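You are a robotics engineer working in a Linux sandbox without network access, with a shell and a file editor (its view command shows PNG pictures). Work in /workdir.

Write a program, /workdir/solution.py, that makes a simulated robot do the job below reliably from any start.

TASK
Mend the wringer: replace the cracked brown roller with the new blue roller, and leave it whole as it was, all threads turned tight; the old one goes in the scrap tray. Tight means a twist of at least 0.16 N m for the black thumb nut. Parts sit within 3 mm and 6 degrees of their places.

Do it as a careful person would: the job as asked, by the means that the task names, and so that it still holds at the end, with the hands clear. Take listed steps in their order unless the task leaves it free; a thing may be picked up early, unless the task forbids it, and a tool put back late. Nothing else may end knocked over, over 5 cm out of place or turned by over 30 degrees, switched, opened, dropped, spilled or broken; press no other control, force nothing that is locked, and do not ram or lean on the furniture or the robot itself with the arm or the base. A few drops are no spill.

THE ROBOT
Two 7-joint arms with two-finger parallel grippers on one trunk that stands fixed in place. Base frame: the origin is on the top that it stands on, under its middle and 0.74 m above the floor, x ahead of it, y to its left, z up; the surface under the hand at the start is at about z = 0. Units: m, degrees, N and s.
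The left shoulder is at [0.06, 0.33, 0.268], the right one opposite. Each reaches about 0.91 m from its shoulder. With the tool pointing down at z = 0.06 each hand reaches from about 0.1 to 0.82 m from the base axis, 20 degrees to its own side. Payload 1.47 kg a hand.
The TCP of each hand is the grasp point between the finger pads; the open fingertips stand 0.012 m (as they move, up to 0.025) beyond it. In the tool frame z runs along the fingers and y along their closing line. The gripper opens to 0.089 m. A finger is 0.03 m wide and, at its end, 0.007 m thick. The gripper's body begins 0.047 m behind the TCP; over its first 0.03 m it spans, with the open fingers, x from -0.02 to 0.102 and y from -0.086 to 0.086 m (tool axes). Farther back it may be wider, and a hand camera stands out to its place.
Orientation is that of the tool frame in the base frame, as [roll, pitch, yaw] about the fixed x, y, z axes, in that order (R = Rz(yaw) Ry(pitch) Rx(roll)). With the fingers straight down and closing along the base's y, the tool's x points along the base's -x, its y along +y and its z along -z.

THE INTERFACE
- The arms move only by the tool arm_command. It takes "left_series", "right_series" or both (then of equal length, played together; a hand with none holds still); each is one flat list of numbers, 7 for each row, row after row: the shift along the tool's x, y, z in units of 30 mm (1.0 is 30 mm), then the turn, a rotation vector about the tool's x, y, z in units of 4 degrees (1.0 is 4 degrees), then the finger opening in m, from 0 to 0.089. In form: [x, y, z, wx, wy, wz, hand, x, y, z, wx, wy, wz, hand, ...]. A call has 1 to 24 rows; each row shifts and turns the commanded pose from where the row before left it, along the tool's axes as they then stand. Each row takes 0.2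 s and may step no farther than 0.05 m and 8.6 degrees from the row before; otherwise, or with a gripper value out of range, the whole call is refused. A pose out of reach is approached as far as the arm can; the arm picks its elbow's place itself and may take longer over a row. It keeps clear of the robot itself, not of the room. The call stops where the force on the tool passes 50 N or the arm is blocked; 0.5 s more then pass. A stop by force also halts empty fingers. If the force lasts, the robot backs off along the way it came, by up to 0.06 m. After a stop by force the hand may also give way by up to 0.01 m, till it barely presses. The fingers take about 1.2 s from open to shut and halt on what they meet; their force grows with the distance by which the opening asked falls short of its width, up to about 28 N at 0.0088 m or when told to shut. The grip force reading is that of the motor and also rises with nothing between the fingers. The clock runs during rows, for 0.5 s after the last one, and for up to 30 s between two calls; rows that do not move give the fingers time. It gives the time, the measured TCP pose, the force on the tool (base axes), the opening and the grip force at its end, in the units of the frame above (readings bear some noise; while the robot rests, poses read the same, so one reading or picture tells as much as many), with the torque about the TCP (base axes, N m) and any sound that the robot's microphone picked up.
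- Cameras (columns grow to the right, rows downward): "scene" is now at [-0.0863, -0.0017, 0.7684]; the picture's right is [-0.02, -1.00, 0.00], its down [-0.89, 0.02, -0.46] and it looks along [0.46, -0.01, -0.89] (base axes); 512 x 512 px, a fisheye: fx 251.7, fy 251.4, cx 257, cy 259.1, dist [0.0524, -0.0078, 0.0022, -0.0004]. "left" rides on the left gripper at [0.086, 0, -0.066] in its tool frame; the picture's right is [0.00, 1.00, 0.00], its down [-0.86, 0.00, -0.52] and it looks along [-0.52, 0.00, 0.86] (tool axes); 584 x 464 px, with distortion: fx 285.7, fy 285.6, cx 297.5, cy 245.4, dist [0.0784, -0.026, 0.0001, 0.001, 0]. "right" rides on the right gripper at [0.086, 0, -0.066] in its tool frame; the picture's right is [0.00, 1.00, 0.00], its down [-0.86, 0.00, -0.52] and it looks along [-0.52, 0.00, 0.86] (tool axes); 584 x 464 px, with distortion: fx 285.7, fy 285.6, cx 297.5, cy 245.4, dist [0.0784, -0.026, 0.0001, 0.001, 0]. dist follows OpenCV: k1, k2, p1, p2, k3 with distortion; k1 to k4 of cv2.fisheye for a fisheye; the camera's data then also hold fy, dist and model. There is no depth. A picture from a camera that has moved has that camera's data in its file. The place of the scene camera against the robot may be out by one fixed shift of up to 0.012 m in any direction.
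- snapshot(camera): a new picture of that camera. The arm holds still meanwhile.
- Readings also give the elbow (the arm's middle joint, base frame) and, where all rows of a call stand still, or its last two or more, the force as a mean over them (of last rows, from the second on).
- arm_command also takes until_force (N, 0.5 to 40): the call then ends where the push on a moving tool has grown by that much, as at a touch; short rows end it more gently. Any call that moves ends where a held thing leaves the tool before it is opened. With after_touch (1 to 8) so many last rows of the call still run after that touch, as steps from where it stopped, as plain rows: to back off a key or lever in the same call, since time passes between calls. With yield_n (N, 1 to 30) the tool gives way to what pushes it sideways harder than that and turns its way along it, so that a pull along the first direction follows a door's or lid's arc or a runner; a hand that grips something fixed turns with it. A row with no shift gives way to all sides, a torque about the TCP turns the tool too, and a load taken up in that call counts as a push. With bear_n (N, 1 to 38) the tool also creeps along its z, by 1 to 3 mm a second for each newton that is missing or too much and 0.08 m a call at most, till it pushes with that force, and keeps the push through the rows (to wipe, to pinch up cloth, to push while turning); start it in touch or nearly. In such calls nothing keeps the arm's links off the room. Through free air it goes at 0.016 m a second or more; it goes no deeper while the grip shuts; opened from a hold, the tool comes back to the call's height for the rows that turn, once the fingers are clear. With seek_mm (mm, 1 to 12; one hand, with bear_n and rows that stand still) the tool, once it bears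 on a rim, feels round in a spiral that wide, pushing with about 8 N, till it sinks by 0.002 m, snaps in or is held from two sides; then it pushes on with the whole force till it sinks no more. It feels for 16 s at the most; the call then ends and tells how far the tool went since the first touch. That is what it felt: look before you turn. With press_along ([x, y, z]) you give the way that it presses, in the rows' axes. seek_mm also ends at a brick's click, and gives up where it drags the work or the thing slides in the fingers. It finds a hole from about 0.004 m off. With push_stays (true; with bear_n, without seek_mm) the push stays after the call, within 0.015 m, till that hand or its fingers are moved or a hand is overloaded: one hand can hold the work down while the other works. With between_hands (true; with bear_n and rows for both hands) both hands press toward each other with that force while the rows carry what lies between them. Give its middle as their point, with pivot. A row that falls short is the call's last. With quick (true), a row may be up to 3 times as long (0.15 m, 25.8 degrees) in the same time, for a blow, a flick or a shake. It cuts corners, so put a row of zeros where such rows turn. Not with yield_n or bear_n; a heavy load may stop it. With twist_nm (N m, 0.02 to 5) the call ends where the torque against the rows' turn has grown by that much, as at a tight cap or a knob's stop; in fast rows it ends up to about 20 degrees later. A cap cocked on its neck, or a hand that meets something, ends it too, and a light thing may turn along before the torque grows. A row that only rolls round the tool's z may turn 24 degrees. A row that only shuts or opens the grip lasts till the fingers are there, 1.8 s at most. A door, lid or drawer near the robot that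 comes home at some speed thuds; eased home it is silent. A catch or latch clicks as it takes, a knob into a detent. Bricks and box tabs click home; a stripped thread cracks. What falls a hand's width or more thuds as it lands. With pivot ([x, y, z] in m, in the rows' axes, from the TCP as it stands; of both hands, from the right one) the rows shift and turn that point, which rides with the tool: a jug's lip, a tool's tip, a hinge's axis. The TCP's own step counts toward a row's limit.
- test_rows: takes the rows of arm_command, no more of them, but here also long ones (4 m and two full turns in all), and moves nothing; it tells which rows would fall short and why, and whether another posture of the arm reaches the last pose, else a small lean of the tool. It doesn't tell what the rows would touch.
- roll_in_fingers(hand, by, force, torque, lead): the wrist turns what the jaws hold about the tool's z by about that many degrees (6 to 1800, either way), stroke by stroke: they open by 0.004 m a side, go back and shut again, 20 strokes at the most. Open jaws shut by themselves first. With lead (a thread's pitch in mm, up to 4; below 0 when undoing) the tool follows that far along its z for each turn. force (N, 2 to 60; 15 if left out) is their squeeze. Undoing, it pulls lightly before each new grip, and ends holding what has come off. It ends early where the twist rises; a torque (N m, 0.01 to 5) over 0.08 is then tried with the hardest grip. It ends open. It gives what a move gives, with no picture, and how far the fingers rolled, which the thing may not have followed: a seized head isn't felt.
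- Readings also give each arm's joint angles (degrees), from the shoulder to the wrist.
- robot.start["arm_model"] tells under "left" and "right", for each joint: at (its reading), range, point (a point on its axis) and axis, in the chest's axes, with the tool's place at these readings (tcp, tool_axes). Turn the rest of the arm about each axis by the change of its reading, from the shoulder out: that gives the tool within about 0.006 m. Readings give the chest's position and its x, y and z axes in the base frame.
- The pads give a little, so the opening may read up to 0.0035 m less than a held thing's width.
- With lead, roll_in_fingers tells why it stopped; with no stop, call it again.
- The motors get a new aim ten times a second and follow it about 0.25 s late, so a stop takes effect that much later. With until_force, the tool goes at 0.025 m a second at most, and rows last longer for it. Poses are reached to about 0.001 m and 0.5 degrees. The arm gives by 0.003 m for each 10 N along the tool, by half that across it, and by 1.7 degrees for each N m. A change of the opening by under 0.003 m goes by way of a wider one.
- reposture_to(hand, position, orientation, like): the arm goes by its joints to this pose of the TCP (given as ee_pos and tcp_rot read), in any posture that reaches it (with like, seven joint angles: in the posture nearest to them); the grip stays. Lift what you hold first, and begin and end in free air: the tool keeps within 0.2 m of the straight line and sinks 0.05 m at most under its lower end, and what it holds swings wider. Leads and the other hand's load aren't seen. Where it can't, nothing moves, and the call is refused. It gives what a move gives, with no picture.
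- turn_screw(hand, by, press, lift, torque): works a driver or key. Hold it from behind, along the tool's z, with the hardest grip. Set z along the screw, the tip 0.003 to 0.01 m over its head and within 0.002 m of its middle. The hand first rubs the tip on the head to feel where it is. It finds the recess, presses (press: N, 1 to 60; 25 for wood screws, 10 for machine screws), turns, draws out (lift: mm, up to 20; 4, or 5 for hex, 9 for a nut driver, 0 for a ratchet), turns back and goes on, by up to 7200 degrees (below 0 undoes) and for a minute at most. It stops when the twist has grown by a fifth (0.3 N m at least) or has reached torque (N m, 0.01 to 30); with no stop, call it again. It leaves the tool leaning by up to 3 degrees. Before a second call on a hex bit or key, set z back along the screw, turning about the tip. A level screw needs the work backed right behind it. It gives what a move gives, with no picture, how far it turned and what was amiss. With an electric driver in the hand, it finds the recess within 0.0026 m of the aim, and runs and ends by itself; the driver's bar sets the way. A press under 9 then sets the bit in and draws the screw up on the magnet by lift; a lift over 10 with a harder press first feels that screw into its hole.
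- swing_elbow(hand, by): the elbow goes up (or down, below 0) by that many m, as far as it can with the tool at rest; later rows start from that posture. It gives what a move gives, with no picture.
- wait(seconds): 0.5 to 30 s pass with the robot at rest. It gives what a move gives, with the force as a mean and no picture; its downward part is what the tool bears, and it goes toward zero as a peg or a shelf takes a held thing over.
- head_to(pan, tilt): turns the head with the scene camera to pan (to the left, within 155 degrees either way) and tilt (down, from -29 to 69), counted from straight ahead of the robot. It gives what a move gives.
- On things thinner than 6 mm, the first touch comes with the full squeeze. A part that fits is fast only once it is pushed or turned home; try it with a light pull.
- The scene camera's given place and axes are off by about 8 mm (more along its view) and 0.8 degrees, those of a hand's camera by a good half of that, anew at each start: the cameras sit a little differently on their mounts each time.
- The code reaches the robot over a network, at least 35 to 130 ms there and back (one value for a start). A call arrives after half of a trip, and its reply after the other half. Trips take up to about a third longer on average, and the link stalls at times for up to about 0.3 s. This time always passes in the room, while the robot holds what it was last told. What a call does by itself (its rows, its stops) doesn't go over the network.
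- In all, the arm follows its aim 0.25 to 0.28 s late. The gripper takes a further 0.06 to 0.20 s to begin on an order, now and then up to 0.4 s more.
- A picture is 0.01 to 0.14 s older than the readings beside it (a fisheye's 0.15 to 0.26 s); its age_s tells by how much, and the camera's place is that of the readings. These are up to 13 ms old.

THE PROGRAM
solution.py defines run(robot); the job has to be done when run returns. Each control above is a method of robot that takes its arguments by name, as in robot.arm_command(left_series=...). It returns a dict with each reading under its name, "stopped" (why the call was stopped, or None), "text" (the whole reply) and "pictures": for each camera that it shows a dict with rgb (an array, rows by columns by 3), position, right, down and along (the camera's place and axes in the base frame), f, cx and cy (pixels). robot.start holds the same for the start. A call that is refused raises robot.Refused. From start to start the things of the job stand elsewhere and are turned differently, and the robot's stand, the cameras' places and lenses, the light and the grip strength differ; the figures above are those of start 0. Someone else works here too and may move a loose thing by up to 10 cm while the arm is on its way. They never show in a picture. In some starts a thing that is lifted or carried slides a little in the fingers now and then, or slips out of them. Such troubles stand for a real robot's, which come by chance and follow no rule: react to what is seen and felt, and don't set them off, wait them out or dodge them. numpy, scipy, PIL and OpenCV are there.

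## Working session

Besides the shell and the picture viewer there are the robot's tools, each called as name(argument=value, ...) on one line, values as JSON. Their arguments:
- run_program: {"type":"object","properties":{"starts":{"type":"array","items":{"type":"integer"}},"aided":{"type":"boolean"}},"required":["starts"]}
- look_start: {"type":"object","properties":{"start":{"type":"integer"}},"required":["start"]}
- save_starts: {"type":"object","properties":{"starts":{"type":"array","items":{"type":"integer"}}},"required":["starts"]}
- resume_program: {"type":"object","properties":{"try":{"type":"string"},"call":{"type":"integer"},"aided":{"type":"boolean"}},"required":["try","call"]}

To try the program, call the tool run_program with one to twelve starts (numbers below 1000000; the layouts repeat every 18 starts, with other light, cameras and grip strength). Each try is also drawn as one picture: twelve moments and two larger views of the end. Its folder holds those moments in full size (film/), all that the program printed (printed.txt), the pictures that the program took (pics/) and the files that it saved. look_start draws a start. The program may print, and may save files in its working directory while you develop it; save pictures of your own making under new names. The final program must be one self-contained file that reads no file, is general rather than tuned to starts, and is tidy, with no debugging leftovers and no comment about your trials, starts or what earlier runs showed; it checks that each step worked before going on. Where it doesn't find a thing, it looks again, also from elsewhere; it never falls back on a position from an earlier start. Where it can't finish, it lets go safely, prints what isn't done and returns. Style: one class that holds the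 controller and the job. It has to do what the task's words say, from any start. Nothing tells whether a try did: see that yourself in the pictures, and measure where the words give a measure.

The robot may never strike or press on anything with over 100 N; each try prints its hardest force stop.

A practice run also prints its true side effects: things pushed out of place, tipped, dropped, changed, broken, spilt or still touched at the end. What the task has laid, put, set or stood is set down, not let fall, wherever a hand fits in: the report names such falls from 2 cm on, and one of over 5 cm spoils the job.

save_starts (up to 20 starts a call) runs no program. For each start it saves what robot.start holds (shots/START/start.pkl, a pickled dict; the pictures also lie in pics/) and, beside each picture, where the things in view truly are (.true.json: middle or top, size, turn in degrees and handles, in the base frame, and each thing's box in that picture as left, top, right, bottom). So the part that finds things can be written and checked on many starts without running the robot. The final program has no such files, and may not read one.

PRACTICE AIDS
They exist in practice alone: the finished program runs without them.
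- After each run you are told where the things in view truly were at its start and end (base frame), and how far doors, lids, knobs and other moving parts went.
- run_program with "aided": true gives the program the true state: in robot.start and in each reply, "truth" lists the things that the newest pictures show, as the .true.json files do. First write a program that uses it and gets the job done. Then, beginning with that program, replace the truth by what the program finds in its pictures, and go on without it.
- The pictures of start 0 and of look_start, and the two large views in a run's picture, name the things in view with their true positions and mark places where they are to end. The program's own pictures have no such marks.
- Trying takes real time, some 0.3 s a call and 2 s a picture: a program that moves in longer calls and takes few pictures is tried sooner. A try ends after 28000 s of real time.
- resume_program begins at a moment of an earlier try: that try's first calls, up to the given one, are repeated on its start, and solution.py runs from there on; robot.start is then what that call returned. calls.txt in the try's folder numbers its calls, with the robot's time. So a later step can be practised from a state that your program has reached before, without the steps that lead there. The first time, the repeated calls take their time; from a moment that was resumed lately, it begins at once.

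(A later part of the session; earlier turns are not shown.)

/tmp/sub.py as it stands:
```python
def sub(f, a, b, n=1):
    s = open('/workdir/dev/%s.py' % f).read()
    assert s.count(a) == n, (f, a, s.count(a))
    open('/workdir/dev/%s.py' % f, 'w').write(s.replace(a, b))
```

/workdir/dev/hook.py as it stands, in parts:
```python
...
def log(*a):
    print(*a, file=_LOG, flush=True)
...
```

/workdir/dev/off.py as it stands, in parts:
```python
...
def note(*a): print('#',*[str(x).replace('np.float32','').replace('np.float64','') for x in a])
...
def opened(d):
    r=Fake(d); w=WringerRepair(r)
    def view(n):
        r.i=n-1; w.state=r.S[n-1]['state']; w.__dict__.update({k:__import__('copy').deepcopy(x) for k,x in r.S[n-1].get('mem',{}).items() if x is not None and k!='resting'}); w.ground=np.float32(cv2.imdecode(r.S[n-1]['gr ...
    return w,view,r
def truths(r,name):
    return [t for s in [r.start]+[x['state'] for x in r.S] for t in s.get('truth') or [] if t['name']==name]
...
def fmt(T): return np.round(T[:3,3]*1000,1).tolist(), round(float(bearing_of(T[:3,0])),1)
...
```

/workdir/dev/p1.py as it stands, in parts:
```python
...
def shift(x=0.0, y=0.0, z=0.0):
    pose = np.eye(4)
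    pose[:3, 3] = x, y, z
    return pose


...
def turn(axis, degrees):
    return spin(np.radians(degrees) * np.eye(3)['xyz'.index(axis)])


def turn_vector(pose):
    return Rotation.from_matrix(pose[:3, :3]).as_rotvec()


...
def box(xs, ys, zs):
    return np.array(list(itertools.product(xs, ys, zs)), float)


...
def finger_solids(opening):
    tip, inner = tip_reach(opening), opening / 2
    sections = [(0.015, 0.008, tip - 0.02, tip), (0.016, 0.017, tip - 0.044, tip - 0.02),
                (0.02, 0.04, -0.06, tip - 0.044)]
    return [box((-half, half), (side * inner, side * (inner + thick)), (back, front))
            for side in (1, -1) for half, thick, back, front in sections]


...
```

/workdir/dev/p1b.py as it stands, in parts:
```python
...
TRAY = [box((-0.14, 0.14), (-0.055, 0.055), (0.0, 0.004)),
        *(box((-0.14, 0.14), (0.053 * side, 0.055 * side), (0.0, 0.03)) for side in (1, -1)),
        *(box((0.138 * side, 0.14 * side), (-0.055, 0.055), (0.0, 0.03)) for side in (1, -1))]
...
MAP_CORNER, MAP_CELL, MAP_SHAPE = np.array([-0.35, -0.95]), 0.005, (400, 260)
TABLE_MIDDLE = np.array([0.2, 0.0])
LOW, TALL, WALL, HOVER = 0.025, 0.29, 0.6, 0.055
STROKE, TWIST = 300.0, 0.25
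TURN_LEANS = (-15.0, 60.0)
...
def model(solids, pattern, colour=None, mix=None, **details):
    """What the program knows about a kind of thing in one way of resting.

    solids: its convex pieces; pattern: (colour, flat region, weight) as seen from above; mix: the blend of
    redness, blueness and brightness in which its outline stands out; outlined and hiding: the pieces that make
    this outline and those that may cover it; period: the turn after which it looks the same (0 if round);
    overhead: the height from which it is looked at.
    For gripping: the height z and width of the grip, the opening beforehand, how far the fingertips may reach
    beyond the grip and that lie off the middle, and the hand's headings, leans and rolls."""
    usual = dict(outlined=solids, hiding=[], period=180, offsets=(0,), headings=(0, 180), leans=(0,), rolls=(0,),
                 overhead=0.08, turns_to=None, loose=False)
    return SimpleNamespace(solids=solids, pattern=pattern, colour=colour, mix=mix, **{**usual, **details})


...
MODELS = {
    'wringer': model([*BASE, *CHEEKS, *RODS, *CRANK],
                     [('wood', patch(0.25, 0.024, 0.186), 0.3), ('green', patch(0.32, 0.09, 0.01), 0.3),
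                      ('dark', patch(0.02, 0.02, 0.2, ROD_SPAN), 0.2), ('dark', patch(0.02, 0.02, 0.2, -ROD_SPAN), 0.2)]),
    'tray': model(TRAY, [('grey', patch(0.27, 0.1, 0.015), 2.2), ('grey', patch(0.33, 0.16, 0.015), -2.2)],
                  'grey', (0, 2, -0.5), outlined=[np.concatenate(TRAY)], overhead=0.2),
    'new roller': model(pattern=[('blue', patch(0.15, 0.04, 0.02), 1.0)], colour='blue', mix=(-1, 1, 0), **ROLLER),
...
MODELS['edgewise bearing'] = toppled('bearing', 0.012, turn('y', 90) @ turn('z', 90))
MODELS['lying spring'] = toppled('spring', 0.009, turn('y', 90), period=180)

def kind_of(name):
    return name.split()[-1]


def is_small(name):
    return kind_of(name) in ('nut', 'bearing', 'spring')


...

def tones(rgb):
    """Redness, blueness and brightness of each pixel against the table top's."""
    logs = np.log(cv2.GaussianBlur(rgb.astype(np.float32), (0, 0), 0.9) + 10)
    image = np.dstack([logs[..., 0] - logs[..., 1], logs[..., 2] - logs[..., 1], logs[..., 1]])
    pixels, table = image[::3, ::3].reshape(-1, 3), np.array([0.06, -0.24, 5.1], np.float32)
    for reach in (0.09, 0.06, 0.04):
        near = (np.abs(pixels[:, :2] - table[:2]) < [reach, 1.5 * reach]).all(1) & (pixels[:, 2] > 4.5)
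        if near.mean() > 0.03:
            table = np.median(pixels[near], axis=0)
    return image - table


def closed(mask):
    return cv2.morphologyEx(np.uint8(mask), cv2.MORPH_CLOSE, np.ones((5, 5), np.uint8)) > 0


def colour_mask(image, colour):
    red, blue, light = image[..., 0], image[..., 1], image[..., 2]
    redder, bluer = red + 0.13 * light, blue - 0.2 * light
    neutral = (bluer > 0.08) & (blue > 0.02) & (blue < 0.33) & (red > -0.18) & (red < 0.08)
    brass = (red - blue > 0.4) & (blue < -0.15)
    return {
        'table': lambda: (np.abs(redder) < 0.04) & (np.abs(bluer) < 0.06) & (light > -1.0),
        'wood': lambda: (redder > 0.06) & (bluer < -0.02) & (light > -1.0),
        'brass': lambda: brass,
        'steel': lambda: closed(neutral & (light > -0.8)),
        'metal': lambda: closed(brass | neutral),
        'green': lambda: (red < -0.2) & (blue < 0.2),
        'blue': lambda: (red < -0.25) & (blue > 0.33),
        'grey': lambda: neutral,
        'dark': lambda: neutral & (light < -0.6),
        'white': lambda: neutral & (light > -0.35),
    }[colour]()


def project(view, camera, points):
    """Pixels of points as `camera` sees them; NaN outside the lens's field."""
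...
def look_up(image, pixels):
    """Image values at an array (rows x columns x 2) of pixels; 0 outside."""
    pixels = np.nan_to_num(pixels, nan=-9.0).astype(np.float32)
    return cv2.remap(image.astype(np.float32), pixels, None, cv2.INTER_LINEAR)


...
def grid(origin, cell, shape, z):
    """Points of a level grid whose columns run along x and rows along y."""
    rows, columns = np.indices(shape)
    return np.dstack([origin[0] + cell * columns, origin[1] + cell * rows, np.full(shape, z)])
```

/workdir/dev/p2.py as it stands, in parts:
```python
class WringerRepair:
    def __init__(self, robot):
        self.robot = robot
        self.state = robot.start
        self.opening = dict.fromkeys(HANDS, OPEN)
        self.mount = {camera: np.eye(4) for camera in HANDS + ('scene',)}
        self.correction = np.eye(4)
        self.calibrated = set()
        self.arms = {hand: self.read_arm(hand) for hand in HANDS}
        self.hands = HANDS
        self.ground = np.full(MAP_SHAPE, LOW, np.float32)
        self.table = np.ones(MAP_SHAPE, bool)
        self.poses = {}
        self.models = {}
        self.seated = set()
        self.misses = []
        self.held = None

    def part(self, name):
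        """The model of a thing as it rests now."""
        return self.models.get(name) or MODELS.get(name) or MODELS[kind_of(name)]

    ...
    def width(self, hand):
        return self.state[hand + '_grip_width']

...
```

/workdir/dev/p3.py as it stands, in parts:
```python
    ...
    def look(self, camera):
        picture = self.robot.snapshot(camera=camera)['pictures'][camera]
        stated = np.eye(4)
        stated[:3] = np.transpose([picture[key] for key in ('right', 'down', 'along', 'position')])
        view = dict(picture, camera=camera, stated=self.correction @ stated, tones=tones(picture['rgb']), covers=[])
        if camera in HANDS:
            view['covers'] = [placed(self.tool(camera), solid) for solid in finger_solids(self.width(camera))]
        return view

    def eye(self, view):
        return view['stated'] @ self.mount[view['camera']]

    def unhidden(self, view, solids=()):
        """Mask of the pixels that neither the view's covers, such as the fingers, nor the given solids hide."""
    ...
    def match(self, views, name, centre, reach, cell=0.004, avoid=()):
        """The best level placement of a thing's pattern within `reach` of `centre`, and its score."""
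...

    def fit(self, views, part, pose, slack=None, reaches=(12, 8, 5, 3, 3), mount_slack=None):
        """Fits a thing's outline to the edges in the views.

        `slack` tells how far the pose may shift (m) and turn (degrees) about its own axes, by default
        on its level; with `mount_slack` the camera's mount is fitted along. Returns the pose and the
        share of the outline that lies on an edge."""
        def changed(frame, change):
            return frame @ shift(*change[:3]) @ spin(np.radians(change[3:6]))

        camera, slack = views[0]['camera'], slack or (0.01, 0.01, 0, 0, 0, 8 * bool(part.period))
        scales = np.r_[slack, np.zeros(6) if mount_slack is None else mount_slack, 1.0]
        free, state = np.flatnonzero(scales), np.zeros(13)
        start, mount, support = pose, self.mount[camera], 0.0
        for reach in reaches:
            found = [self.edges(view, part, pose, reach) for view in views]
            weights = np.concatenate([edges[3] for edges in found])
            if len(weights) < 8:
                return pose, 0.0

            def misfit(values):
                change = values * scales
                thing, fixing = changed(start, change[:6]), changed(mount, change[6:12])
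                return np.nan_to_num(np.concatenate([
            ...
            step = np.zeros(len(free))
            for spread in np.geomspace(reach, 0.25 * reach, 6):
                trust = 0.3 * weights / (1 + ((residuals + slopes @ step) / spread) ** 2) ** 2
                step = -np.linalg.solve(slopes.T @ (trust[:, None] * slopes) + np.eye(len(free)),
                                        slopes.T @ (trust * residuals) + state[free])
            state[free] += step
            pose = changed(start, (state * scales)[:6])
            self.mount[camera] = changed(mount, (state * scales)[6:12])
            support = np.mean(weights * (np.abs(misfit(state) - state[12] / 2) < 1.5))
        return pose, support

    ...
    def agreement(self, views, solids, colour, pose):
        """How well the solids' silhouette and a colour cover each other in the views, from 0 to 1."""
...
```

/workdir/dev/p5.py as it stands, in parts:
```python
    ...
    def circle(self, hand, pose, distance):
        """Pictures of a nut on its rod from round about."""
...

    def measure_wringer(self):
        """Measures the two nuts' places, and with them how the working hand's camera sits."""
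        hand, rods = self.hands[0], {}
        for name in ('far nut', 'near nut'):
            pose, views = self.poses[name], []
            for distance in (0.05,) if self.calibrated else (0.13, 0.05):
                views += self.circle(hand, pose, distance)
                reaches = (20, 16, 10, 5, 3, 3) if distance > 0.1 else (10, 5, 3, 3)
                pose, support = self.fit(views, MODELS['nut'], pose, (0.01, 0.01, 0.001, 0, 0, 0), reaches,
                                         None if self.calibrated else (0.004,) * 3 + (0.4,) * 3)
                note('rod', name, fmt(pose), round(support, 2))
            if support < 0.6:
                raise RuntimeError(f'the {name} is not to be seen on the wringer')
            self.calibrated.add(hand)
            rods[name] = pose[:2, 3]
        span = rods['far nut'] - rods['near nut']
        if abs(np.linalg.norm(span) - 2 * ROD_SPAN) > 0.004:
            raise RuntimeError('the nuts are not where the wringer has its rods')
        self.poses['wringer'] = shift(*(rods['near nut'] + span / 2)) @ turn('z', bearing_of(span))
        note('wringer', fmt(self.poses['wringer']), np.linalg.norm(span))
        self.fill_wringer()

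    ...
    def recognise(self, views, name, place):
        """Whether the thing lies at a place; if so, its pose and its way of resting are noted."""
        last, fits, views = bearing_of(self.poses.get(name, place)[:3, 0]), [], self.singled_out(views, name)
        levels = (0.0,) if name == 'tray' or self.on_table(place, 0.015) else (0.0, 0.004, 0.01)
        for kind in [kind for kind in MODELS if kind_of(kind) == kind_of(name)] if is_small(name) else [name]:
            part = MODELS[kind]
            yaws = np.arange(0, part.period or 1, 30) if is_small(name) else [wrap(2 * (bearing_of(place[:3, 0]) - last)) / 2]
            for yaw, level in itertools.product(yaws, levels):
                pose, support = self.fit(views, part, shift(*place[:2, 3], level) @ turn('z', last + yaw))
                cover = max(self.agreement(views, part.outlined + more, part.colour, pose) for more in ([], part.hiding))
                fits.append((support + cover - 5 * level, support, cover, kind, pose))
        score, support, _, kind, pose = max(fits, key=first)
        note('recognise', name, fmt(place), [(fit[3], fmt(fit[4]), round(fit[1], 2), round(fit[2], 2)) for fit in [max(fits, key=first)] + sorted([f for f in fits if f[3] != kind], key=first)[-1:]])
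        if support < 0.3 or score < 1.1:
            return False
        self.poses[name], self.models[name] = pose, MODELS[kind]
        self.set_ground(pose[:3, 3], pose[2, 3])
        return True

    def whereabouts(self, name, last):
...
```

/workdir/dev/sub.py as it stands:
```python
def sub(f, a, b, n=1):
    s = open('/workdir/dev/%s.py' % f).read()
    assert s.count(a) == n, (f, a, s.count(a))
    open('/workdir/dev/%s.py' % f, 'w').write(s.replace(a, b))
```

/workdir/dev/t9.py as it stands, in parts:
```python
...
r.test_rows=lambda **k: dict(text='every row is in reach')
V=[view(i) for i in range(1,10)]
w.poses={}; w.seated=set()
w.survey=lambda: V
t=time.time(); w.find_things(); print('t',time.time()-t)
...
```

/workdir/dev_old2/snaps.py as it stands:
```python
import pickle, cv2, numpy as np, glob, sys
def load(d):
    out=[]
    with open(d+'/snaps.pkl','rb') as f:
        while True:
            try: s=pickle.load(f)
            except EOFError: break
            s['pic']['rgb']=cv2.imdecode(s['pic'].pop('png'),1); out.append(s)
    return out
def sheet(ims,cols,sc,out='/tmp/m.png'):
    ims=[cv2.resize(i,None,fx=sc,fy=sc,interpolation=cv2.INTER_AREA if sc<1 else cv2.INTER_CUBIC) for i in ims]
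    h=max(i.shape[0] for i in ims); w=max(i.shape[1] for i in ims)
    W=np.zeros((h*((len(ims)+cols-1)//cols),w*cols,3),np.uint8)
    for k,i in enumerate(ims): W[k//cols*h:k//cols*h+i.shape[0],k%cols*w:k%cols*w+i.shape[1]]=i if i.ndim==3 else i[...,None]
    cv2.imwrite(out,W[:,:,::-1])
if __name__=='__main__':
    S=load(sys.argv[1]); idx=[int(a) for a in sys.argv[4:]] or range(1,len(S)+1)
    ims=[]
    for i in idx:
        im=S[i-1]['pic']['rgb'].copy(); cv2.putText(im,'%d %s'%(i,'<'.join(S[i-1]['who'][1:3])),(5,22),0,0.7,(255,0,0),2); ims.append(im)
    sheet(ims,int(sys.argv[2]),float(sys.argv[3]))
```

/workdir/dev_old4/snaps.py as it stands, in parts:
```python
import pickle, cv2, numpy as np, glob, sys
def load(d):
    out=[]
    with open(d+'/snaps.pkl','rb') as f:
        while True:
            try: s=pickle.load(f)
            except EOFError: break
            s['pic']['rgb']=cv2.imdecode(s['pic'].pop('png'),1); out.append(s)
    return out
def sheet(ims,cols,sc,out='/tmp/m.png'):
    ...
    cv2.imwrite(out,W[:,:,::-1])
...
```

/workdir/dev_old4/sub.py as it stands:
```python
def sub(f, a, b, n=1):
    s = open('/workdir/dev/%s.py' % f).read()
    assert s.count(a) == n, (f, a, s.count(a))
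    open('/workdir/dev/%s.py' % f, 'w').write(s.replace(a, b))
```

```bash
cd /workdir && grep -nE "^#" runs/018_start50/log.txt | awk '/nut at/{f=1} f' | cut -c1-230 | head -24; for s in 19 25 46 51 53 42 44 45; do echo == $s; grep -E "^# (DROPPED|missed|caught|search)" runs/018_start$s/log.txt | cut -c1-90 | head -8; done
```

```text
774:# nut at True ([195.0, 470.0, 186.4], -90.1) 0.85179377
788:# match far nut ([331.6, 61.2, 0.0], 0.0) 0.98
789:# recognise far nut ([331.6, 61.2, 0.0], 0.0) [('upturned nut', ([331.6, 61.2, 0.0], 17.1), (0.9), (0.79)), ('nut', ([331.7, 61.2, 0.0], 17.1), (0.48), (0.74))]
791:# plan far nut left True ([333.1, 67.6, 30.3], 77.1) [-0.06 -0.25 -0.97] ([365.0, 168.3, 27.9], 77.1) [ 0.19  0.84 -0.5 ]
795:# confirm far nut ([331.4, 61.5, 0.0], 17.1) 0.98 0.3 0.0
805:# set down far nut 0.3 True
819:# match far nut ([362.6, 183.7, 0.0], 0.0) 0.26
820:# recognise far nut ([362.6, 183.7, 0.0], 0.0) [('lying nut', ([369.4, 186.5, 0.0], 81.4), (0.74), (0.19)), ('nut', ([368.9, 184.8, 0.0], 17.1), (0.36), (0.15))]
832:# search far nut 0.2 ([346.6, -6.3, 0.0], 0.0) 0.16
833:# search far nut 0.2 ([346.6, -6.3, 0.0], 0.0) 0.16
857:# search far nut 0.68 ([315.0, -92.1, 0.0], 0.0) 0.4
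870:# match far nut ([395.0, -78.1, 0.0], 0.0) 0.32
884:# match far nut ([385.0, -90.1, 0.0], 0.0) 0.25
885:# recognise far nut ([385.0, -90.1, 0.0], 0.0) [('lying nut', ([383.6, -81.6, 0.0], 102.3), (0.11), (0.24)), ('upturned nut', ([383.1, -83.4, 0.0], 17.1), (0.12), (0.19))]
886:# search far nut 0.68 ([391.0, -76.1, 0.0], 0.0) 0.36
898:# match far nut ([385.0, 27.9, 0.0], 0.0) 0.32
910:# match far nut ([403.0, 11.9, 0.0], 0.0) 0.32
911:# recognise far nut ([403.0, 11.9, 0.0], 0.0) [('lying nut', ([397.6, 10.8, 0.0], -161.2), (0.26), (0.26)), ('nut', ([396.5, 10.2, 4.0], 17.1), (0.18), (0.24))]
912:# search far nut 0.68 ([287.0, -92.1, 0.0], 0.0) 0.34
924:# match far nut ([207.0, -92.1, 0.0], 0.0) 0.23
936:# match far nut ([221.0, -74.1, 0.0], 0.0) 0.31
937:# recognise far nut ([221.0, -74.1, 0.0], 0.0) [('lying nut', ([223.8, -71.9, 10.0], 108.9), (0.14), (0.37)), ('nut', ([220.1, -71.2, 10.0], 17.1), (0.11), (0.39))]
938:# search far nut 0.68 ([343.0, -92.1, 0.0], 0.0) 0.34
950:# match far nut ([409.0, -66.1, 0.0], 0.0) 0.3
== 19
# DROPPED old roller ([202.4, 319.9, 165.1], 90.0)
== 25
== 46
== 51
# caught True -0.04
# caught True 0.08
== 53
# search tray 0.2 ([358.1, -29.8, 0.0], 177.0) 0.55
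== 42
== 44
# caught True 0.04
== 45
# caught True -0.07
# caught True 0.05
# caught True -0.01
```

```bash
cd /workdir && sed -n 806,820p runs/018_start50/log.txt | grep -E "snap" | cut -c1-60; grep -nE "snap|^# (recognise|set down)" runs/018_start52/log.txt | awk '/old roller/{f=1} f' | head -3; grep -nE "^# (recognise tray|match tray|set down old)" runs/018_start52/log.txt | head -8 | cut -c1-170; grep -hE "^# recognise tray" runs/018_*/log.txt | sed -E "s/.*\), \(([0-9.]+)\), \(([0-9.]+)\)\)\]/\1+\2/" | tr '\n' ' '; cat > dev/t32.py <<'EOF'
exec(open('/workdir/dev/off.py').read())
import re
def snaps_before(d,pat,k=0):
    L=open(d+'/log.txt').read().split('\n'); i=[j for j,l in enumerate(L) if re.search(pat,l)][k]
    return [int(l.split()[1]) for l in L[:i] if l.startswith('  snap')][-3:]
if __name__=='__main__':
  ims=[]
  for d,pat,k,col in (('runs/018_start50','recognise far nut.*lying nut',0,'dark'),('runs/018_start52','recognise tray',1,'grey')):
    w,view,r=opened(d); ns=snaps_before(d,pat,k); print(ns)
    V=[view(n) for n in ns]
    ims+=[v['rgb'] for v in V]
    ims+=[np.dstack([colour_mask(v['tones'],col)*255,colour_mask(v['tones'],'table')*120,colour_mask(v['tones'],'grey')*255]).astype(np.uint8) for v in V]
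  sheet(ims,3,0.62)
EOF
python3 dev/t32.py
```

```text
  snap 82 left look<round_about<locate<attempt
  snap 83 left look<round_about<locate<attempt
  snap 84 left look<round_about<locate<attempt
310:# set down old roller 0.4 True
319:  snap 34 right look<round_about<locate<lies_in_tray
323:  snap 35 right look<round_about<locate<lies_in_tray
250:# match tray ([367.6, -332.5, 0.0], 3.0) 0.66
251:# recognise tray ([367.6, -332.5, 0.0], 3.0) [('tray', ([360.5, -329.0, 0.0], -179.8), (0.28), (0.87))]
275:# match tray ([367.6, -332.5, 0.0], 3.0) 0.67
276:# recognise tray ([367.6, -332.5, 0.0], 3.0) [('tray', ([360.9, -328.6, 0.0], -179.9), (0.26), (0.87))]
289:# match tray ([367.6, -332.5, 0.0], 3.0) 0.67
290:# recognise tray ([367.6, -332.5, 0.0], 3.0) [('tray', ([365.0, -333.3, 0.0], 179.7), (0.31), (0.88))]
310:# set down old roller 0.4 True
328:# match tray ([353.0, -333.3, 0.0], 0.0) 0.48
0.69+0.95 0.7+0.95 0.68+0.77 0.7+0.77 0.58+0.95 0.58+0.95 0.62+0.95 0.6+0.94 0.6+0.76 0.62+0.76 0.49+0.94 0.52+0.77 0.53+0.76 0.63+0.95 0.62+0.77 0.61+0.77 0.69+0.97 0.74+0.78 0.75+0.78 0.74+0.96 0.71+0.78 0.73+0.78 0.69+0.95 0.69+0.77 0.75+0.97 0.75+0.79 0.76+0.79 0.28+0.87 0.26+0.87 0.31+0.88 0.3+0.7 0.29+0.7 0.27+0.69 0.01+0.29 0.29+0.69 0.0+0.14 0.01+0.38 0.0+0.23 0.29+0.7 0.24+0.7 0.27+0.69 0.37+0.9 0.72+0.79 0.36+0.72 0.7+0.79 [82, 83, 84]
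[28, 29, 30]
```

View /tmp/m.png

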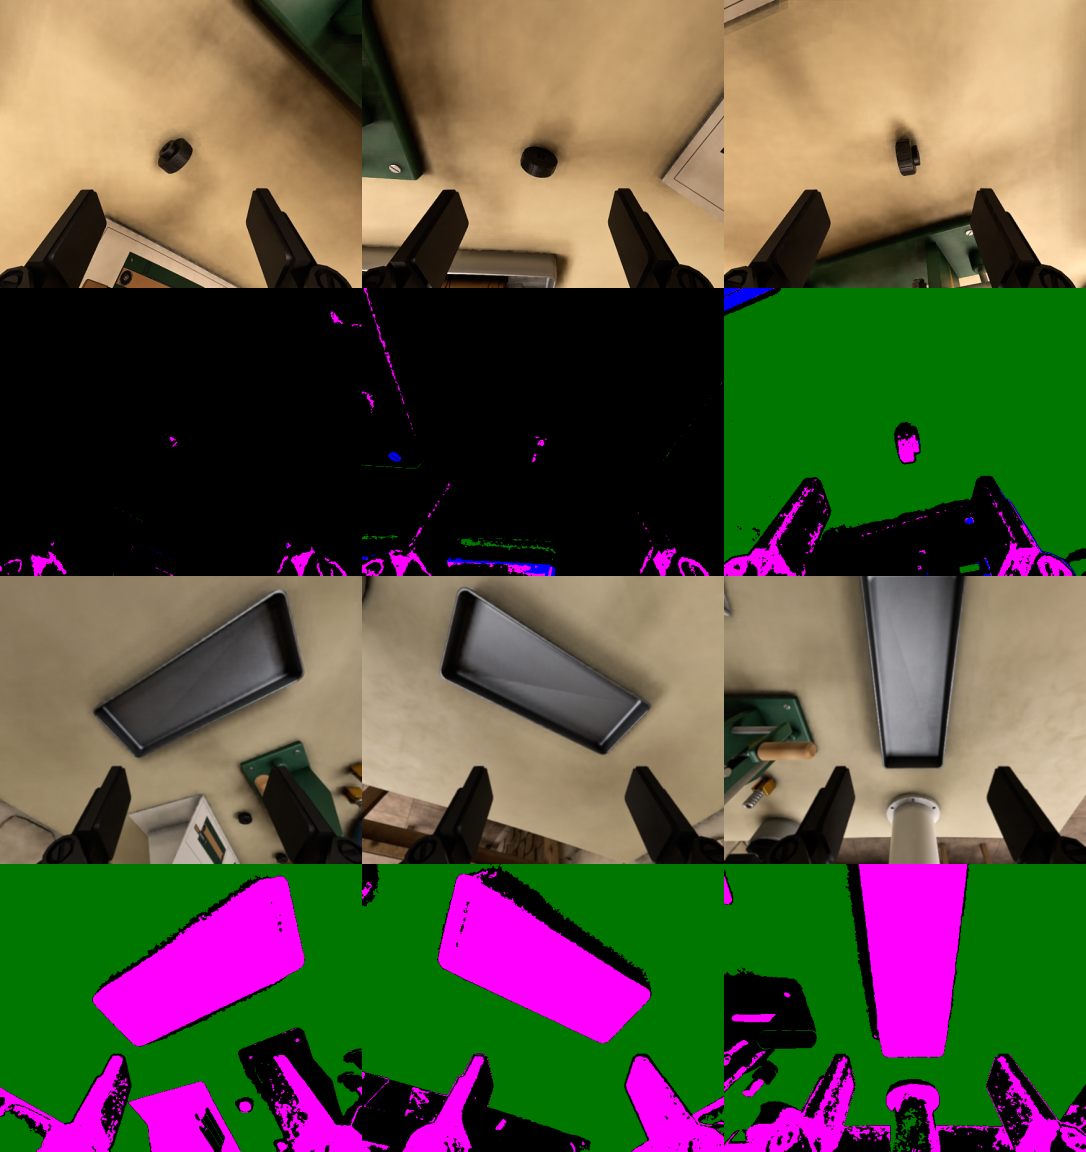

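```bash
cd /workdir && cat > dev/t33.py <<'EOF'
exec(open('/workdir/dev/off.py').read())
from multiprocessing import Pool
def logc(rgb):
    logs = np.log(cv2.GaussianBlur(rgb.astype(np.float32), (0, 0), 0.9) + 10)
    return np.dstack([logs[..., 0] - logs[..., 1], logs[..., 2] - logs[..., 1], logs[..., 1]])
AREA=grid((0.1,-0.35),0.02,(48,21),0.0)
def job(d):
    w,view,r=opened(d); out={}
    for s in r.S:
        v=view(s['n']); im=logc(v['rgb']); px=project(v,w.eye(v),AREA)
        ok=look_up(w.unhidden(v),px)>0.99
        old=(im-v['tones'])[0,0]
        if ok.sum()>20: out.setdefault(s['camera'],[]).append(np.r_[np.median(look_up(im,px)[ok],0),old])
    t=d[5:]
    for c,a in out.items():
        a=np.array(a); t+='\n   %s first %s'%(c[0],np.round(a[0,:3],2))+(' four %s old p5 %s p95 %s'%(np.round(np.median(a[:4,:3],0),2),np.round(np.percentile(a[:,3:],5,0),2),np.round(np.percentile(a[:,3:],95,0),2)) if c=='left' else ' old %s'%np.round(a[0,3:],2))
    return t.replace('\n   r',' | r').replace('\n   s',' | s').replace('\n','')
with Pool(4) as p: print('\n'.join(p.map(job,sorted(glob.glob('runs/018_*'))+['runs/017_start%s'%k for k in (18,20,22,27,29,32,100)])))
EOF
nproc; python3 dev/t33.py | sed 's/  */ /g; s/\[ /[/g; s/ \]/]/g'
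```

```text
2
018_start19 l first [0.02 -0.2 5.01] four [0.02 -0.2 4.99] old p5 [0.01 -0.25 4.91] p95 [0.05 -0.14 5.29] | r first [0.03 -0.17 5.3] old [0.04 -0.19 5.27] | s first [-0. -0.19 5.02] old [0.01 -0.16 5.]
018_start23 l first [0.11 -0.29 4.95] four [0.11 -0.29 4.95] old p5 [0.08 -0.29 4.92] p95 [0.12 -0.21 5.2] | r first [0.08 -0.27 5.17] old [0.08 -0.26 5.25] | s first [0.08 -0.27 4.82] old [0.09 -0.22 4.88]
018_start25 l first [0.07 -0.23 4.91] four [0.07 -0.23 4.91] old p5 [0.04 -0.25 4.85] p95 [0.09 -0.17 5.18] | r first [0.07 -0.21 4.94] old [0.08 -0.22 5.06] | s first [0.08 -0.23 4.91] old [0.09 -0.19 4.94]
018_start30 l first [0.04 -0.18 4.91] four [0.05 -0.19 4.91] old p5 [0.04 -0.22 5.04] p95 [0.06 -0.16 5.21] | r first [0.02 -0.14 5.11] old [0.03 -0.15 5.17] | s first [0.08 -0.21 5.07] old [0.09 -0.18 5.06]
018_start42 l first [0.1 -0.25 4.83] four [0.1 -0.25 4.82] old p5 [0.07 -0.26 4.79] p95 [0.12 -0.19 5.09] | r first [0.08 -0.23 4.83] old [0.09 -0.22 4.97] | s first [0.15 -0.3 4.84] old [0.15 -0.24 4.89]
018_start44 l first [0.07 -0.21 4.89] four [0.08 -0.22 4.9] old p5 [0.05 -0.24 4.82] p95 [0.1 -0.17 5.22] | r first [0.09 -0.2 5.22] old [0.1 -0.22 5.26] | s first [0.07 -0.21 5.04] old [0.09 -0.19 5.04]
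018_start45 l first [0.02 -0.17 4.92] four [0.02 -0.18 4.94] old p5 [0.01 -0.2 4.91] p95 [0.04 -0.14 5.22] | r first [0.07 -0.15 5.03] old [0.07 -0.17 5.07] | s first [0.08 -0.2 4.98] old [0.09 -0.17 4.99]
018_start46 l first [0.11 -0.25 4.93] four [0.12 -0.26 4.96] old p5 [0.08 -0.28 4.82] p95 [0.14 -0.18 5.26] | r first [0.07 -0.19 5.08] old [0.08 -0.21 5.06] | s first [0.11 -0.24 5.01] old [0.12 -0.2 5.03]
018_start50 l first [0.17 -0.31 5.17] four [0.18 -0.32 5.17] old p5 [0.06 -0.3 5.1] p95 [0.18 -0.15 5.42] | r first [0.11 -0.23 5.27] old [0.11 -0.25 5.27] | s first [0.23 -0.32 4.99] old [0.06 -0.24 5.1]
018_start51 l first [0.07 -0.22 4.9] four [0.08 -0.24 4.84] old p5 [0.05 -0.26 4.81] p95 [0.1 -0.16 5.21] | r first [0.07 -0.2 5.24] old [0.07 -0.21 5.27] | s first [0.05 -0.21 5.1] old [0.07 -0.18 5.08]
018_start52 l first [0.07 -0.2 4.74] four [0.07 -0.2 4.74] old p5 [0.05 -0.2 4.73] p95 [0.12 -0.13 5.] | r first [0.11 -0.23 4.88] old [0.11 -0.22 5.06] | s first [0.04 -0.18 4.89] old [0.05 -0.13 4.96]
018_start53 l first [0.09 -0.23 4.95] four [0.1 -0.24 4.93] old p5 [0.06 -0.26 4.87] p95 [0.12 -0.16 5.29] | r first [0.08 -0.2 5.03] old [0.09 -0.22 5.06] | s first [0.09 -0.24 4.96] old [0.11 -0.22 4.96]
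017_start18 l first [0.08 -0.18 4.81] four [0.08 -0.18 4.87] old p5 [0.05 -0.18 4.82] p95 [0.08 -0.13 5.12] | r first [0.04 -0.15 4.94] old [0.04 -0.13 5.07] | s first [0.08 -0.19 4.91] old [0.09 -0.14 4.95]
017_start20 l first [0.09 -0.22 4.99] four [0.1 -0.23 4.92] old p5 [0.08 -0.25 4.83] p95 [0.12 -0.19 5.19] | r first [0.12 -0.23 5.] old [0.13 -0.25 5.01] | s first [0.05 -0.2 4.94] old [0.07 -0.17 4.91]
017_start22 l first [0.12 -0.29 5.1] four [0.12 -0.29 5.12] old p5 [0.08 -0.31 5.09] p95 [0.14 -0.22 5.36] | r first [0.11 -0.25 5.1] old [0.12 -0.24 5.19] | s first [0.14 -0.29 4.97] old [0.15 -0.24 4.98]
017_start27 l first [0. -0.17 4.97] four [0.01 -0.18 4.95] old p5 [-0. -0.2 4.88] p95 [0.02 -0.13 5.25] | r first [-0.03 -0.12 5.04] old [-0.03 -0.13 5.11] | s first [-0.03 -0.14 5.05] old [-0.02 -0.11 5.08]
017_start29 l first [0.05 -0.28 5.02] four [0.06 -0.28 5.05] old p5 [0.03 -0.3 4.98] p95 [0.07 -0.2 5.34] | r first [0.05 -0.2 5.27] old [0.05 -0.21 5.28] | s first [0.14 -0.3 4.99] old [0.15 -0.26 4.92]
017_start32 l first [0.12 -0.3 4.97] four [0.13 -0.31 5.01] old p5 [0.1 -0.33 4.86] p95 [0.15 -0.25 5.28] | r first [0.11 -0.27 5.13] old [0.11 -0.29 5.11] | s first [0.1 -0.28 4.89] old [0.11 -0.24 4.92]
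017_start100 l first [0.03 -0.24 4.74] four [0.03 -0.25 4.76] old p5 [0.01 -0.27 4.65] p95 [0.05 -0.2 5.] | r first [0.09 -0.26 5.08] old [0.09 -0.27 5.07] | s first [0.1 -0.28 4.99] old [0.11 -0.24 5.]
```

```bash
cd /workdir && cat > /tmp/e.py <<'EOF'
exec(open('/workdir/dev/sub.py').read())
s=open('/workdir/dev/p1b.py').read()
a=s.index('def tones(rgb):'); b=s.index('def closed(mask):')
s=s[:a]+'''def log_colours(rgb):
    red, green, blue = np.moveaxis(np.log(rgb + 10), -1, 0)
    return np.stack([red - green, blue - green, green], -1)


def tones(rgb, usual):
    """Redness, blueness and brightness of each pixel against the table top, whose colour is near `usual`."""
    rgb, table = cv2.GaussianBlur(rgb.astype(np.float32), (0, 0), 0.9), usual
    pixels = rgb[::3, ::3].reshape(-1, 3)
    for reach in (0.07, 0.05, 0.04):
        apart = np.abs(log_colours(pixels) - log_colours(table))
        near = (apart[:, :2] < [reach, 1.5 * reach]).all(1) & (pixels[:, 1] > 0.55 * usual[1])
        if near.mean() > 0.03:
            table = np.median(pixels[near], axis=0)
    return log_colours(rgb * TABLE_COLOUR / table) - log_colours(TABLE_COLOUR)


'''+s[b:]
open('/workdir/dev/p1b.py','w').write(s)
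sub('p1b', "TABLE_MIDDLE = np.array([0.2, 0.0])\n", "TABLE_MIDDLE, TABLE_COLOUR = np.array([0.2, 0.0]), np.float32([160, 150, 118])\n")
sub('p2', "        self.correction = np.eye(4)\n", "        self.correction = np.eye(4)\n        self.table_colour = {}\n")
sub('p3', '''        view = dict(picture, camera=camera, stated=self.correction @ stated, tones=tones(picture['rgb']), covers=[])
''', '''        view = dict(picture, camera=camera, stated=self.correction @ stated, covers=[])
''')
sub('p3', '''finger_solids(self.width(camera))]
        return view
''', '''finger_solids(self.width(camera))]
        if camera not in self.table_colour:
            ahead = project(view, self.eye(view), grid((0.1, -0.4), 0.02, (48, 21), 0.0))
            clear = look_up(self.unhidden(view), ahead) > 0.99
            self.table_colour[camera] = np.median(look_up(view['rgb'], ahead)[clear], axis=0)
        return dict(view, tones=tones(view['rgb'], self.table_colour[camera]))
''')
sub('p3', "slack=None, reaches=(12, 8, 5, 3, 3), mount_slack=None):", "slack=None, reaches=None, mount_slack=None):")
sub('p3', "        for reach in reaches:\n", "        for reach in reaches or ((12, 8, 5, 3, 3) if camera in self.calibrated else (16, 12, 8, 7)):\n")
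sub('p3', "state[12] / 2) < 1.5))", "state[12] / 2) < reach / 2))")
s=open('/workdir/dev/p5.py').read()
a=s.index('    def measure_wringer(self):'); b=s.index("        span = rods['far nut']")
s=s[:a]+'''    def measure_rod(self, hand, name):
        """The place of a nut on its rod; the first one also tells how the hand's camera sits."""
        nut, pose, slack = MODELS['nut'], self.poses[name], (0.01, 0.01, 0.001, 0, 0, 0)
        for _ in range(3):
            views = self.circle(hand, pose, 0.13)
            guesses = [pose @ shift(*offset) for offset in box((0, -0.012, 0.012), (0, -0.012, 0.012, -0.024, 0.024), (0,))]
            pose = max((self.fit(views, nut, guess, slack, (16, 10, 7))[0] for guess in guesses),
                       key=lambda guess: self.agreement(views, nut.solids, nut.colour, guess))
            note('rod guess', name, fmt(pose))
            mount_slack = None if hand in self.calibrated else (0.004,) * 3 + (0.4,) * 3
            pose, _ = self.fit(views, nut, pose, slack, (16, 10, 5, 3, 3), mount_slack)
            views += self.circle(hand, pose, 0.05)
            pose, support = self.fit(views, nut, pose, slack, (10, 5, 3, 3), mount_slack)
            note('rod', name, fmt(pose), round(support, 2))
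            if support > 0.6:
                self.calibrated.add(hand)
                return pose[:2, 3]
        raise RuntimeError(f'the {name} is not to be seen on the wringer')

    def measure_wringer(self):
        rods = {name: self.measure_rod(self.hands[0], name) for name in ('far nut', 'near nut')}
'''+s[b:]
open('/workdir/dev/p5.py','w').write(s)
s=open('/workdir/dev/off.py').read()
s=s.replace("    return w,view,r\n","    [view(i) for i in range(1,10)]\n    return w,view,r\n")
open('/workdir/dev/off.py','w').write(s)
EOF
python3 /tmp/e.py; cat > dev/t34.py <<'EOF'
exec(open('/workdir/dev/off.py').read())
import re
from multiprocessing import Pool
def job(d):
    w,view,r=opened(d); L=open(d+'/log.txt').read().split('\n'); out=[d]; seen=set(); last=[]
    global note
    for l in L:
        if l.startswith('  snap'): last=(last+[int(l.split()[1])])[-3:]
        m=re.match(r"# recognise (.*?) \(\[(.*?), (.*?), .*?\], (.*?)\) \[\('(.*?)', \(\[(.*?), (.*?), .*?\], .*?\), \(?([0-9.]+)\)?, \(?([0-9.]+)",l)
        if not m or (m[5],float(m[8])+float(m[9])>1.1) in seen and 'tray' not in m[1] or len(out)>10: continue
        seen.add((m[5],float(m[8])+float(m[9])>1.1))
        V=[view(n) for n in last]; w.models={k:MODELS[[n for n in MODELS if MODELS[n].z==x.z and MODELS[n].period==x.period and kind_of(n)==kind_of(k)][0]] for k,x in w.models.items() if is_small(k) and 0}
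        got=[]; note=lambda *a: got.append(a)
        pl,sc=w.match(V,m[1],np.array([float(m[2]),float(m[3]),0])/1000,0.03,0.002 if is_small(m[1]) else 0.004)
        ok=w.recognise(V,m[1],pl); f=got[0][3][0]
        out.append('%s %s %.2f %.2f+%.2f(%s+%s) d%.1f'%(f[0],'' if ok else 'NO',sc,f[2],f[3],m[8],m[9],np.hypot(f[1][0][0]-float(m[6]),f[1][0][1]-float(m[7]))))
    return '; '.join(out)
with Pool(2) as p:
    for t in p.imap(job,['runs/'+a for a in sys.argv[1:]]): print(t,flush=True)
EOF
time python3 dev/t34.py 018_start50 018_start52 017_start27 018_start45 017_start32 018_start23
```

```text
runs/018_start50; upturned nut  0.87 0.87+0.69(0.89+0.56) d0.1; tray  0.73 0.67+0.95(0.69+0.95) d0.0; tray  0.49 0.67+0.77(0.69+0.77) d0.0; old roller  0.81 0.98+0.85(0.98+0.85) d0.0; new roller  0.95 0.96+0.90(0.96+0.86) d0.0; bearing  1.51 0.85+0.80(0.85+0.64) d0.0; bar  0.89 0.84+0.91(0.85+0.93) d0.0; nut  1.06 0.83+0.49(0.86+0.74) d0.1; lying nut  0.86 0.72+0.50(0.74+0.19) d0.1
runs/018_start52; tray  0.66 0.38+0.86(0.28+0.87) d0.4; tray  0.66 0.42+0.86(0.26+0.87) d1.1; tray  0.67 0.36+0.87(0.31+0.88) d5.9; tray  0.47 0.42+0.70(0.3+0.7) d0.9; tray  0.47 0.43+0.70(0.29+0.7) d1.2; tray NO 0.48 0.38+0.70(0.27+0.69) d0.7; tray NO 0.47 0.02+0.32(0.01+0.29) d27.4; tray NO 0.49 0.30+0.69(0.29+0.69) d7.7; tray NO 0.14 0.02+0.10(0.0+0.14) d26.0; tray NO 0.33 0.01+0.29(0.01+0.38) d41.8
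runs/017_start27; tray  0.74 0.67+0.96(0.62+0.96) d0.7; tray  0.51 0.65+0.78(0.61+0.78) d0.5; old roller  0.82 1.00+0.83(1.0+0.83) d0.0; new roller  0.95 0.90+0.90(0.9+0.89) d0.0; bearing  1.57 0.88+0.87(0.88+0.88) d0.1; bar  0.93 0.88+0.77(0.89+0.87) d0.0; nut  1.11 0.95+0.84(0.95+0.83) d0.1; tray  0.51 0.62+0.78(0.62+0.78) d0.7
runs/018_start45; tray  0.71 0.41+0.90(0.69+0.97) d14.4; tray  0.48 0.76+0.78(0.74+0.78) d0.0; old roller  0.81 0.98+0.84(0.98+0.84) d0.0; new roller  0.95 0.88+0.94(0.9+0.93) d0.0; bearing  1.37 0.85+0.84(0.86+0.87) d0.0; bar  0.98 0.97+0.89(0.98+0.9) d0.0; nut  1.12 0.91+0.75(0.94+0.75) d0.0; tray  0.49 0.77+0.78(0.75+0.78) d0.0
runs/017_start32; tray  0.71 0.41+0.90(0.41+0.9) d0.0; tray  0.48 0.81+0.80(0.8+0.8) d0.1; old roller  0.78 0.99+0.82(0.99+0.82) d0.0; new roller  0.95 0.97+0.91(0.97+0.91) d0.0; bearing  1.57 0.78+0.77(0.78+0.77) d0.1; bar  1.00 0.90+0.91(0.93+0.91) d0.0; nut  1.07 0.82+0.64(0.87+0.86) d0.0; tray  0.47 0.65+0.79(0.41+0.72) d15.2
runs/018_start23; bearing  1.00 0.98+0.77(0.98+0.77) d0.0; tray  0.73 0.79+0.95(0.58+0.95) d1.2; old roller  0.77 0.94+0.82(0.93+0.82) d0.0; nut  1.18 0.95+0.81(0.98+0.83) d0.1; tray  0.73 0.75+0.95(0.58+0.95) d1.0; tray  0.73 0.74+0.95(0.62+0.95) d1.3
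real	0m55.737s
user	1m30.457s
sys	0m1.145s
```

```bash
cd /workdir && cat > /tmp/e.py <<'EOF'
exec(open('/workdir/dev/sub.py').read())
sub('p1b', "'dark': lambda: neutral & (light < -0.6),", "'dark': lambda: (light < -0.6) & (blue > 0.02) & (red > -0.2) & (red < 0.12),")
sub('p1b', "overhead=0.08, turns_to=None, loose=False)", "overhead=0.08, doubt=(0,), turns_to=None, loose=False)")
sub('p1b', "    overhead: the height from which it is looked at.\n", "    overhead: the height from which it is looked at; doubt: how far along itself its pattern may mislead.\n")
sub('p1b', "outlined=[np.concatenate(TRAY)], overhead=0.2),", "outlined=[np.concatenate(TRAY)], overhead=0.2, doubt=(0, 0.014, -0.014)),")
sub('p1b', "turn('y', 90), period=180)", "turn('y', 90), period=180, doubt=(0, 0.007, -0.007))")
sub('p1b', "STROKE, TWIST =", "MOUNT_SLACK = (0.004, 0.004, 0.004, 0.4, 0.4, 0.4)\nSTROKE, TWIST =")
sub('p5', "else (0.004,) * 3 + (0.4,) * 3", "else MOUNT_SLACK")
sub('p5', '''            for yaw, level in itertools.product(yaws, levels):
                pose, support = self.fit(views, part, shift(*place[:2, 3], level) @ turn('z', last + yaw))
''', '''            for yaw, level, along in itertools.product(yaws, levels, part.doubt):
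                pose, support = self.fit(views, part, shift(*place[:2, 3], level) @ turn('z', last + yaw) @ shift(along))
''')
sub('p5', '''            return False
        self.poses[name], self.models[name] = pose, MODELS[kind]
''', '''            return False
        if views[0]['camera'] not in self.calibrated:
            pose, _ = self.fit(views, MODELS[kind], pose, mount_slack=MOUNT_SLACK)
        self.poses[name], self.models[name] = pose, MODELS[kind]
''')
EOF
python3 /tmp/e.py; cat > dev/t35.py <<'EOF'
exec(open('/workdir/dev/off.py').read())
w,view,r=opened('runs/018_start52'); m=np.eye(4)
for ns in ((25,26,27),(28,29,30),(34,35,36),(40,41,42)):
    V=[view(n) for n in ns]; w.mount['right']=m; print([v['camera'] for v in V],[t['centre'] for t in V[0]['truth'] if 'scrap tray'==t['name']], fmt(w.correction))
    pl,sc=w.match(V,'tray',np.array([.365,-.33,0]),0.03); print(w.recognise(V,'tray',pl),fmt(w.poses['tray'])); m=w.mount['right']; print(fmt(m),np.round(np.degrees(turn_vector(m)),2))
for d in ('018_start30','018_start50','017_start27','018_start52'):
    w,view,r=opened('runs/'+d); ns=[s['n'] for s in r.S if 'circle' in s['who']][:12]
    V=[view(n) for n in ns[:4]]; pose=w.poses['far nut']; nut=MODELS['nut']; slack=(0.01, 0.01, 0.001, 0, 0, 0)
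    for err in ((0,0),(0.01,0.02),(-0.015,-0.028)):
        t=time.time()
        guesses = [pose @ shift(*err)@shift(*offset) for offset in box((0, -0.012, 0.012), (0, -0.012, 0.012, -0.024, 0.024), (0,))]
        p = max((w.fit(V, nut, guess, slack, (16, 10, 7))[0] for guess in guesses), key=lambda guess: w.agreement(V, nut.solids, nut.colour, guess))
        print(d,fmt(pose),fmt(p),round(w.agreement(V, nut.solids, nut.colour, p),2),round(time.time()-t,1))
EOF
python3 dev/t35.py; python3 dev/t34.py 018_start50 017_start32 018_start45
```

```text
['right', 'right', 'right'] [[0.365, -0.33, 0.015]] ([-0.4, -0.5, 0.0], 0.0)
# recognise tray ([365.0, -334.0, 0.0], 3.0) [('tray', ([360.1, -324.7, 0.0], 179.6), (0.5), (0.84))]
True ([364.4, -330.7, 0.0], -179.8)
([-8.7, -3.8, -5.2], 0.1) [-0.17 -0.07  0.06]
['right', 'right', 'right'] [[0.365, -0.33, 0.015]] ([-0.4, -0.5, 0.0], 0.0)
# recognise tray ([377.0, -334.0, 0.0], 3.0) [('tray', ([364.9, -330.1, 0.0], -179.8), (0.77), (0.96))]
True ([364.9, -330.2, 0.0], -179.9)
([-9.8, -5.8, -4.7], 0.2) [-0.44  0.08  0.18]
['right', 'right', 'right'] [[0.365, -0.33, 0.015]] ([-0.4, -0.5, 0.0], 0.0)
# recognise tray ([377.0, -334.0, 0.0], 3.0) [('tray', ([365.0, -330.5, 0.0], 180.0), (0.82), (0.78))]
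True ([365.1, -330.5, 0.0], 180.0)
([-9.5, -6.2, -4.4], 0.2) [-0.5   0.04  0.17]
['right', 'right', 'right'] [[0.365, -0.33, 0.015]] ([-0.4, -0.5, 0.0], 0.0)
# recognise tray ([373.0, -334.0, 0.0], 3.0) [('tray', ([365.1, -330.5, 0.0], -180.0), (0.82), (0.78))]
True ([365.0, -330.5, 0.0], 180.0)
([-10.1, -6.1, -4.6], 0.2) [-0.47  0.14  0.25]
018_start30 ([198.1, 168.2, 186.5], -93.0) ([195.9, 170.8, 183.9], -93.0) 0.72 1.7
018_start30 ([198.1, 168.2, 186.5], -93.0) ([195.9, 170.7, 184.3], -93.0) 0.72 1.8
018_start30 ([198.1, 168.2, 186.5], -93.0) ([195.3, 171.0, 184.1], -93.0) 0.72 1.8
018_start50 ([194.0, 174.0, 186.5], -90.0) ([194.1, 168.4, 186.2], -90.0) 0.48 1.3
018_start50 ([194.0, 174.0, 186.5], -90.0) ([194.1, 168.5, 186.2], -90.0) 0.48 1.2
018_start50 ([194.0, 174.0, 186.5], -90.0) ([194.1, 168.7, 186.1], -90.0) 0.48 1.3
017_start27 ([296.0, 168.0, 186.5], -90.0) ([295.5, 169.6, 187.8], -90.0) 0.77 1.6
017_start27 ([296.0, 168.0, 186.5], -90.0) ([295.5, 169.6, 187.8], -90.0) 0.77 1.7
017_start27 ([296.0, 168.0, 186.5], -90.0) ([295.1, 169.5, 187.3], -90.0) 0.77 1.7
018_start52 ([302.0, -138.0, 186.5], -90.0) ([296.1, -130.0, 188.9], -90.0) 0.61 1.2
018_start52 ([302.0, -138.0, 186.5], -90.0) ([296.1, -130.0, 188.9], -90.0) 0.6 1.3
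018_start52 ([302.0, -138.0, 186.5], -90.0) ([295.8, -129.8, 188.4], -90.0) 0.61 1.2
runs/018_start50; upturned nut  0.91 0.87+0.75(0.89+0.56) d0.1; tray  0.73 0.68+0.95(0.69+0.95) d0.0; tray  0.49 0.68+0.77(0.69+0.77) d0.0; old roller  0.81 0.98+0.85(0.98+0.85) d0.0; new roller  0.95 0.96+0.90(0.96+0.86) d0.0; bearing  1.51 0.85+0.80(0.85+0.64) d0.0; bar  0.89 0.84+0.91(0.85+0.93) d0.0; nut  1.10 0.83+0.51(0.86+0.74) d0.1; lying nut  0.93 0.72+0.55(0.74+0.19) d0.1
runs/017_start32; tray  0.71 0.73+0.97(0.41+0.9) d16.6; tray  0.48 0.81+0.80(0.8+0.8) d0.1; old roller  0.78 0.99+0.82(0.99+0.82) d0.0; new roller  0.95 0.97+0.91(0.97+0.91) d0.0; bearing  1.57 0.78+0.77(0.78+0.77) d0.1; bar  1.00 0.90+0.91(0.93+0.91) d0.0; nut  1.12 0.81+0.74(0.87+0.86) d0.0; tray  0.47 0.69+0.79(0.41+0.72) d16.6
runs/018_start45; tray  0.71 0.74+0.97(0.69+0.97) d0.2; tray  0.48 0.76+0.78(0.74+0.78) d0.0; old roller  0.81 0.98+0.84(0.98+0.84) d0.0; new roller  0.95 0.88+0.94(0.9+0.93) d0.0; bearing  1.37 0.85+0.84(0.86+0.87) d0.0; bar  0.98 0.97+0.89(0.98+0.9) d0.0; nut  1.12 0.91+0.76(0.94+0.75) d0.0; tray  0.49 0.77+0.78(0.75+0.78) d0.0
```

```bash
cd /workdir && python3 - <<'EOF'
exec(open('/workdir/dev/sub.py').read())
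sub('p5', "slack, (16, 10, 5, 3, 3), mount_slack)", "slack, (20, 16, 10, 5, 3, 3), mount_slack)")
EOF
cat > dev/t36.py <<'EOF'
__name__='x'
exec(open('/workdir/dev/t32.py').read())
rows=[[],[],[]]
for d,pat in (('runs/018_start50','recognise far nut.*lying nut'),('runs/018_start50','recognise near nut'),('runs/017_start32','recognise near nut')):
    w,view,r=opened(d); ns=snaps_before(d,pat)
    for n in ns:
        v=view(n); t=min([t for t in v['truth'] if 'nut' in t['name']],key=lambda t:np.linalg.norm(t['centre'][:2]-v['tool'][:2,3]))
        c=project(v,w.eye(v),np.array(t['centre'])); T=v['tones']
        def crop(im): return cv2.resize(cv2.getRectSubPix(im,(110,110),tuple(c)),None,fx=1.5,fy=1.5)
        rows[0].append(crop(v['rgb']))
        rows[1].append(crop(np.dstack([colour_mask(T,'dark')*255,(T[...,2]<-1.1)*255,(T[...,1]>0.02)*120]).astype(np.uint8)))
        rows[2].append(crop(np.uint8(np.clip(np.dstack([T[...,0]*600+128,T[...,0]*0+100,T[...,1]*600+128]),0,255))))
sheet(sum(rows,[]),9,1)
for d in sorted(glob.glob('runs/018*')):
    S=load(d); print(np.round(S[-1]['mem']['mount']['left'][:3,3]*1000).astype(int),end=' ')
EOF
python3 dev/t36.py
```

```text
[ 4 -2 -5] [3 1 1] [ 3 -1  0] [-1  1  7] [ 2  1 -3] [ 0 -1 -5] [3 4 8] [-7  1  2] [5 1 1] [ 3  2 -1] [ 0 -1 -9] [ 7 -2  0] 
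```

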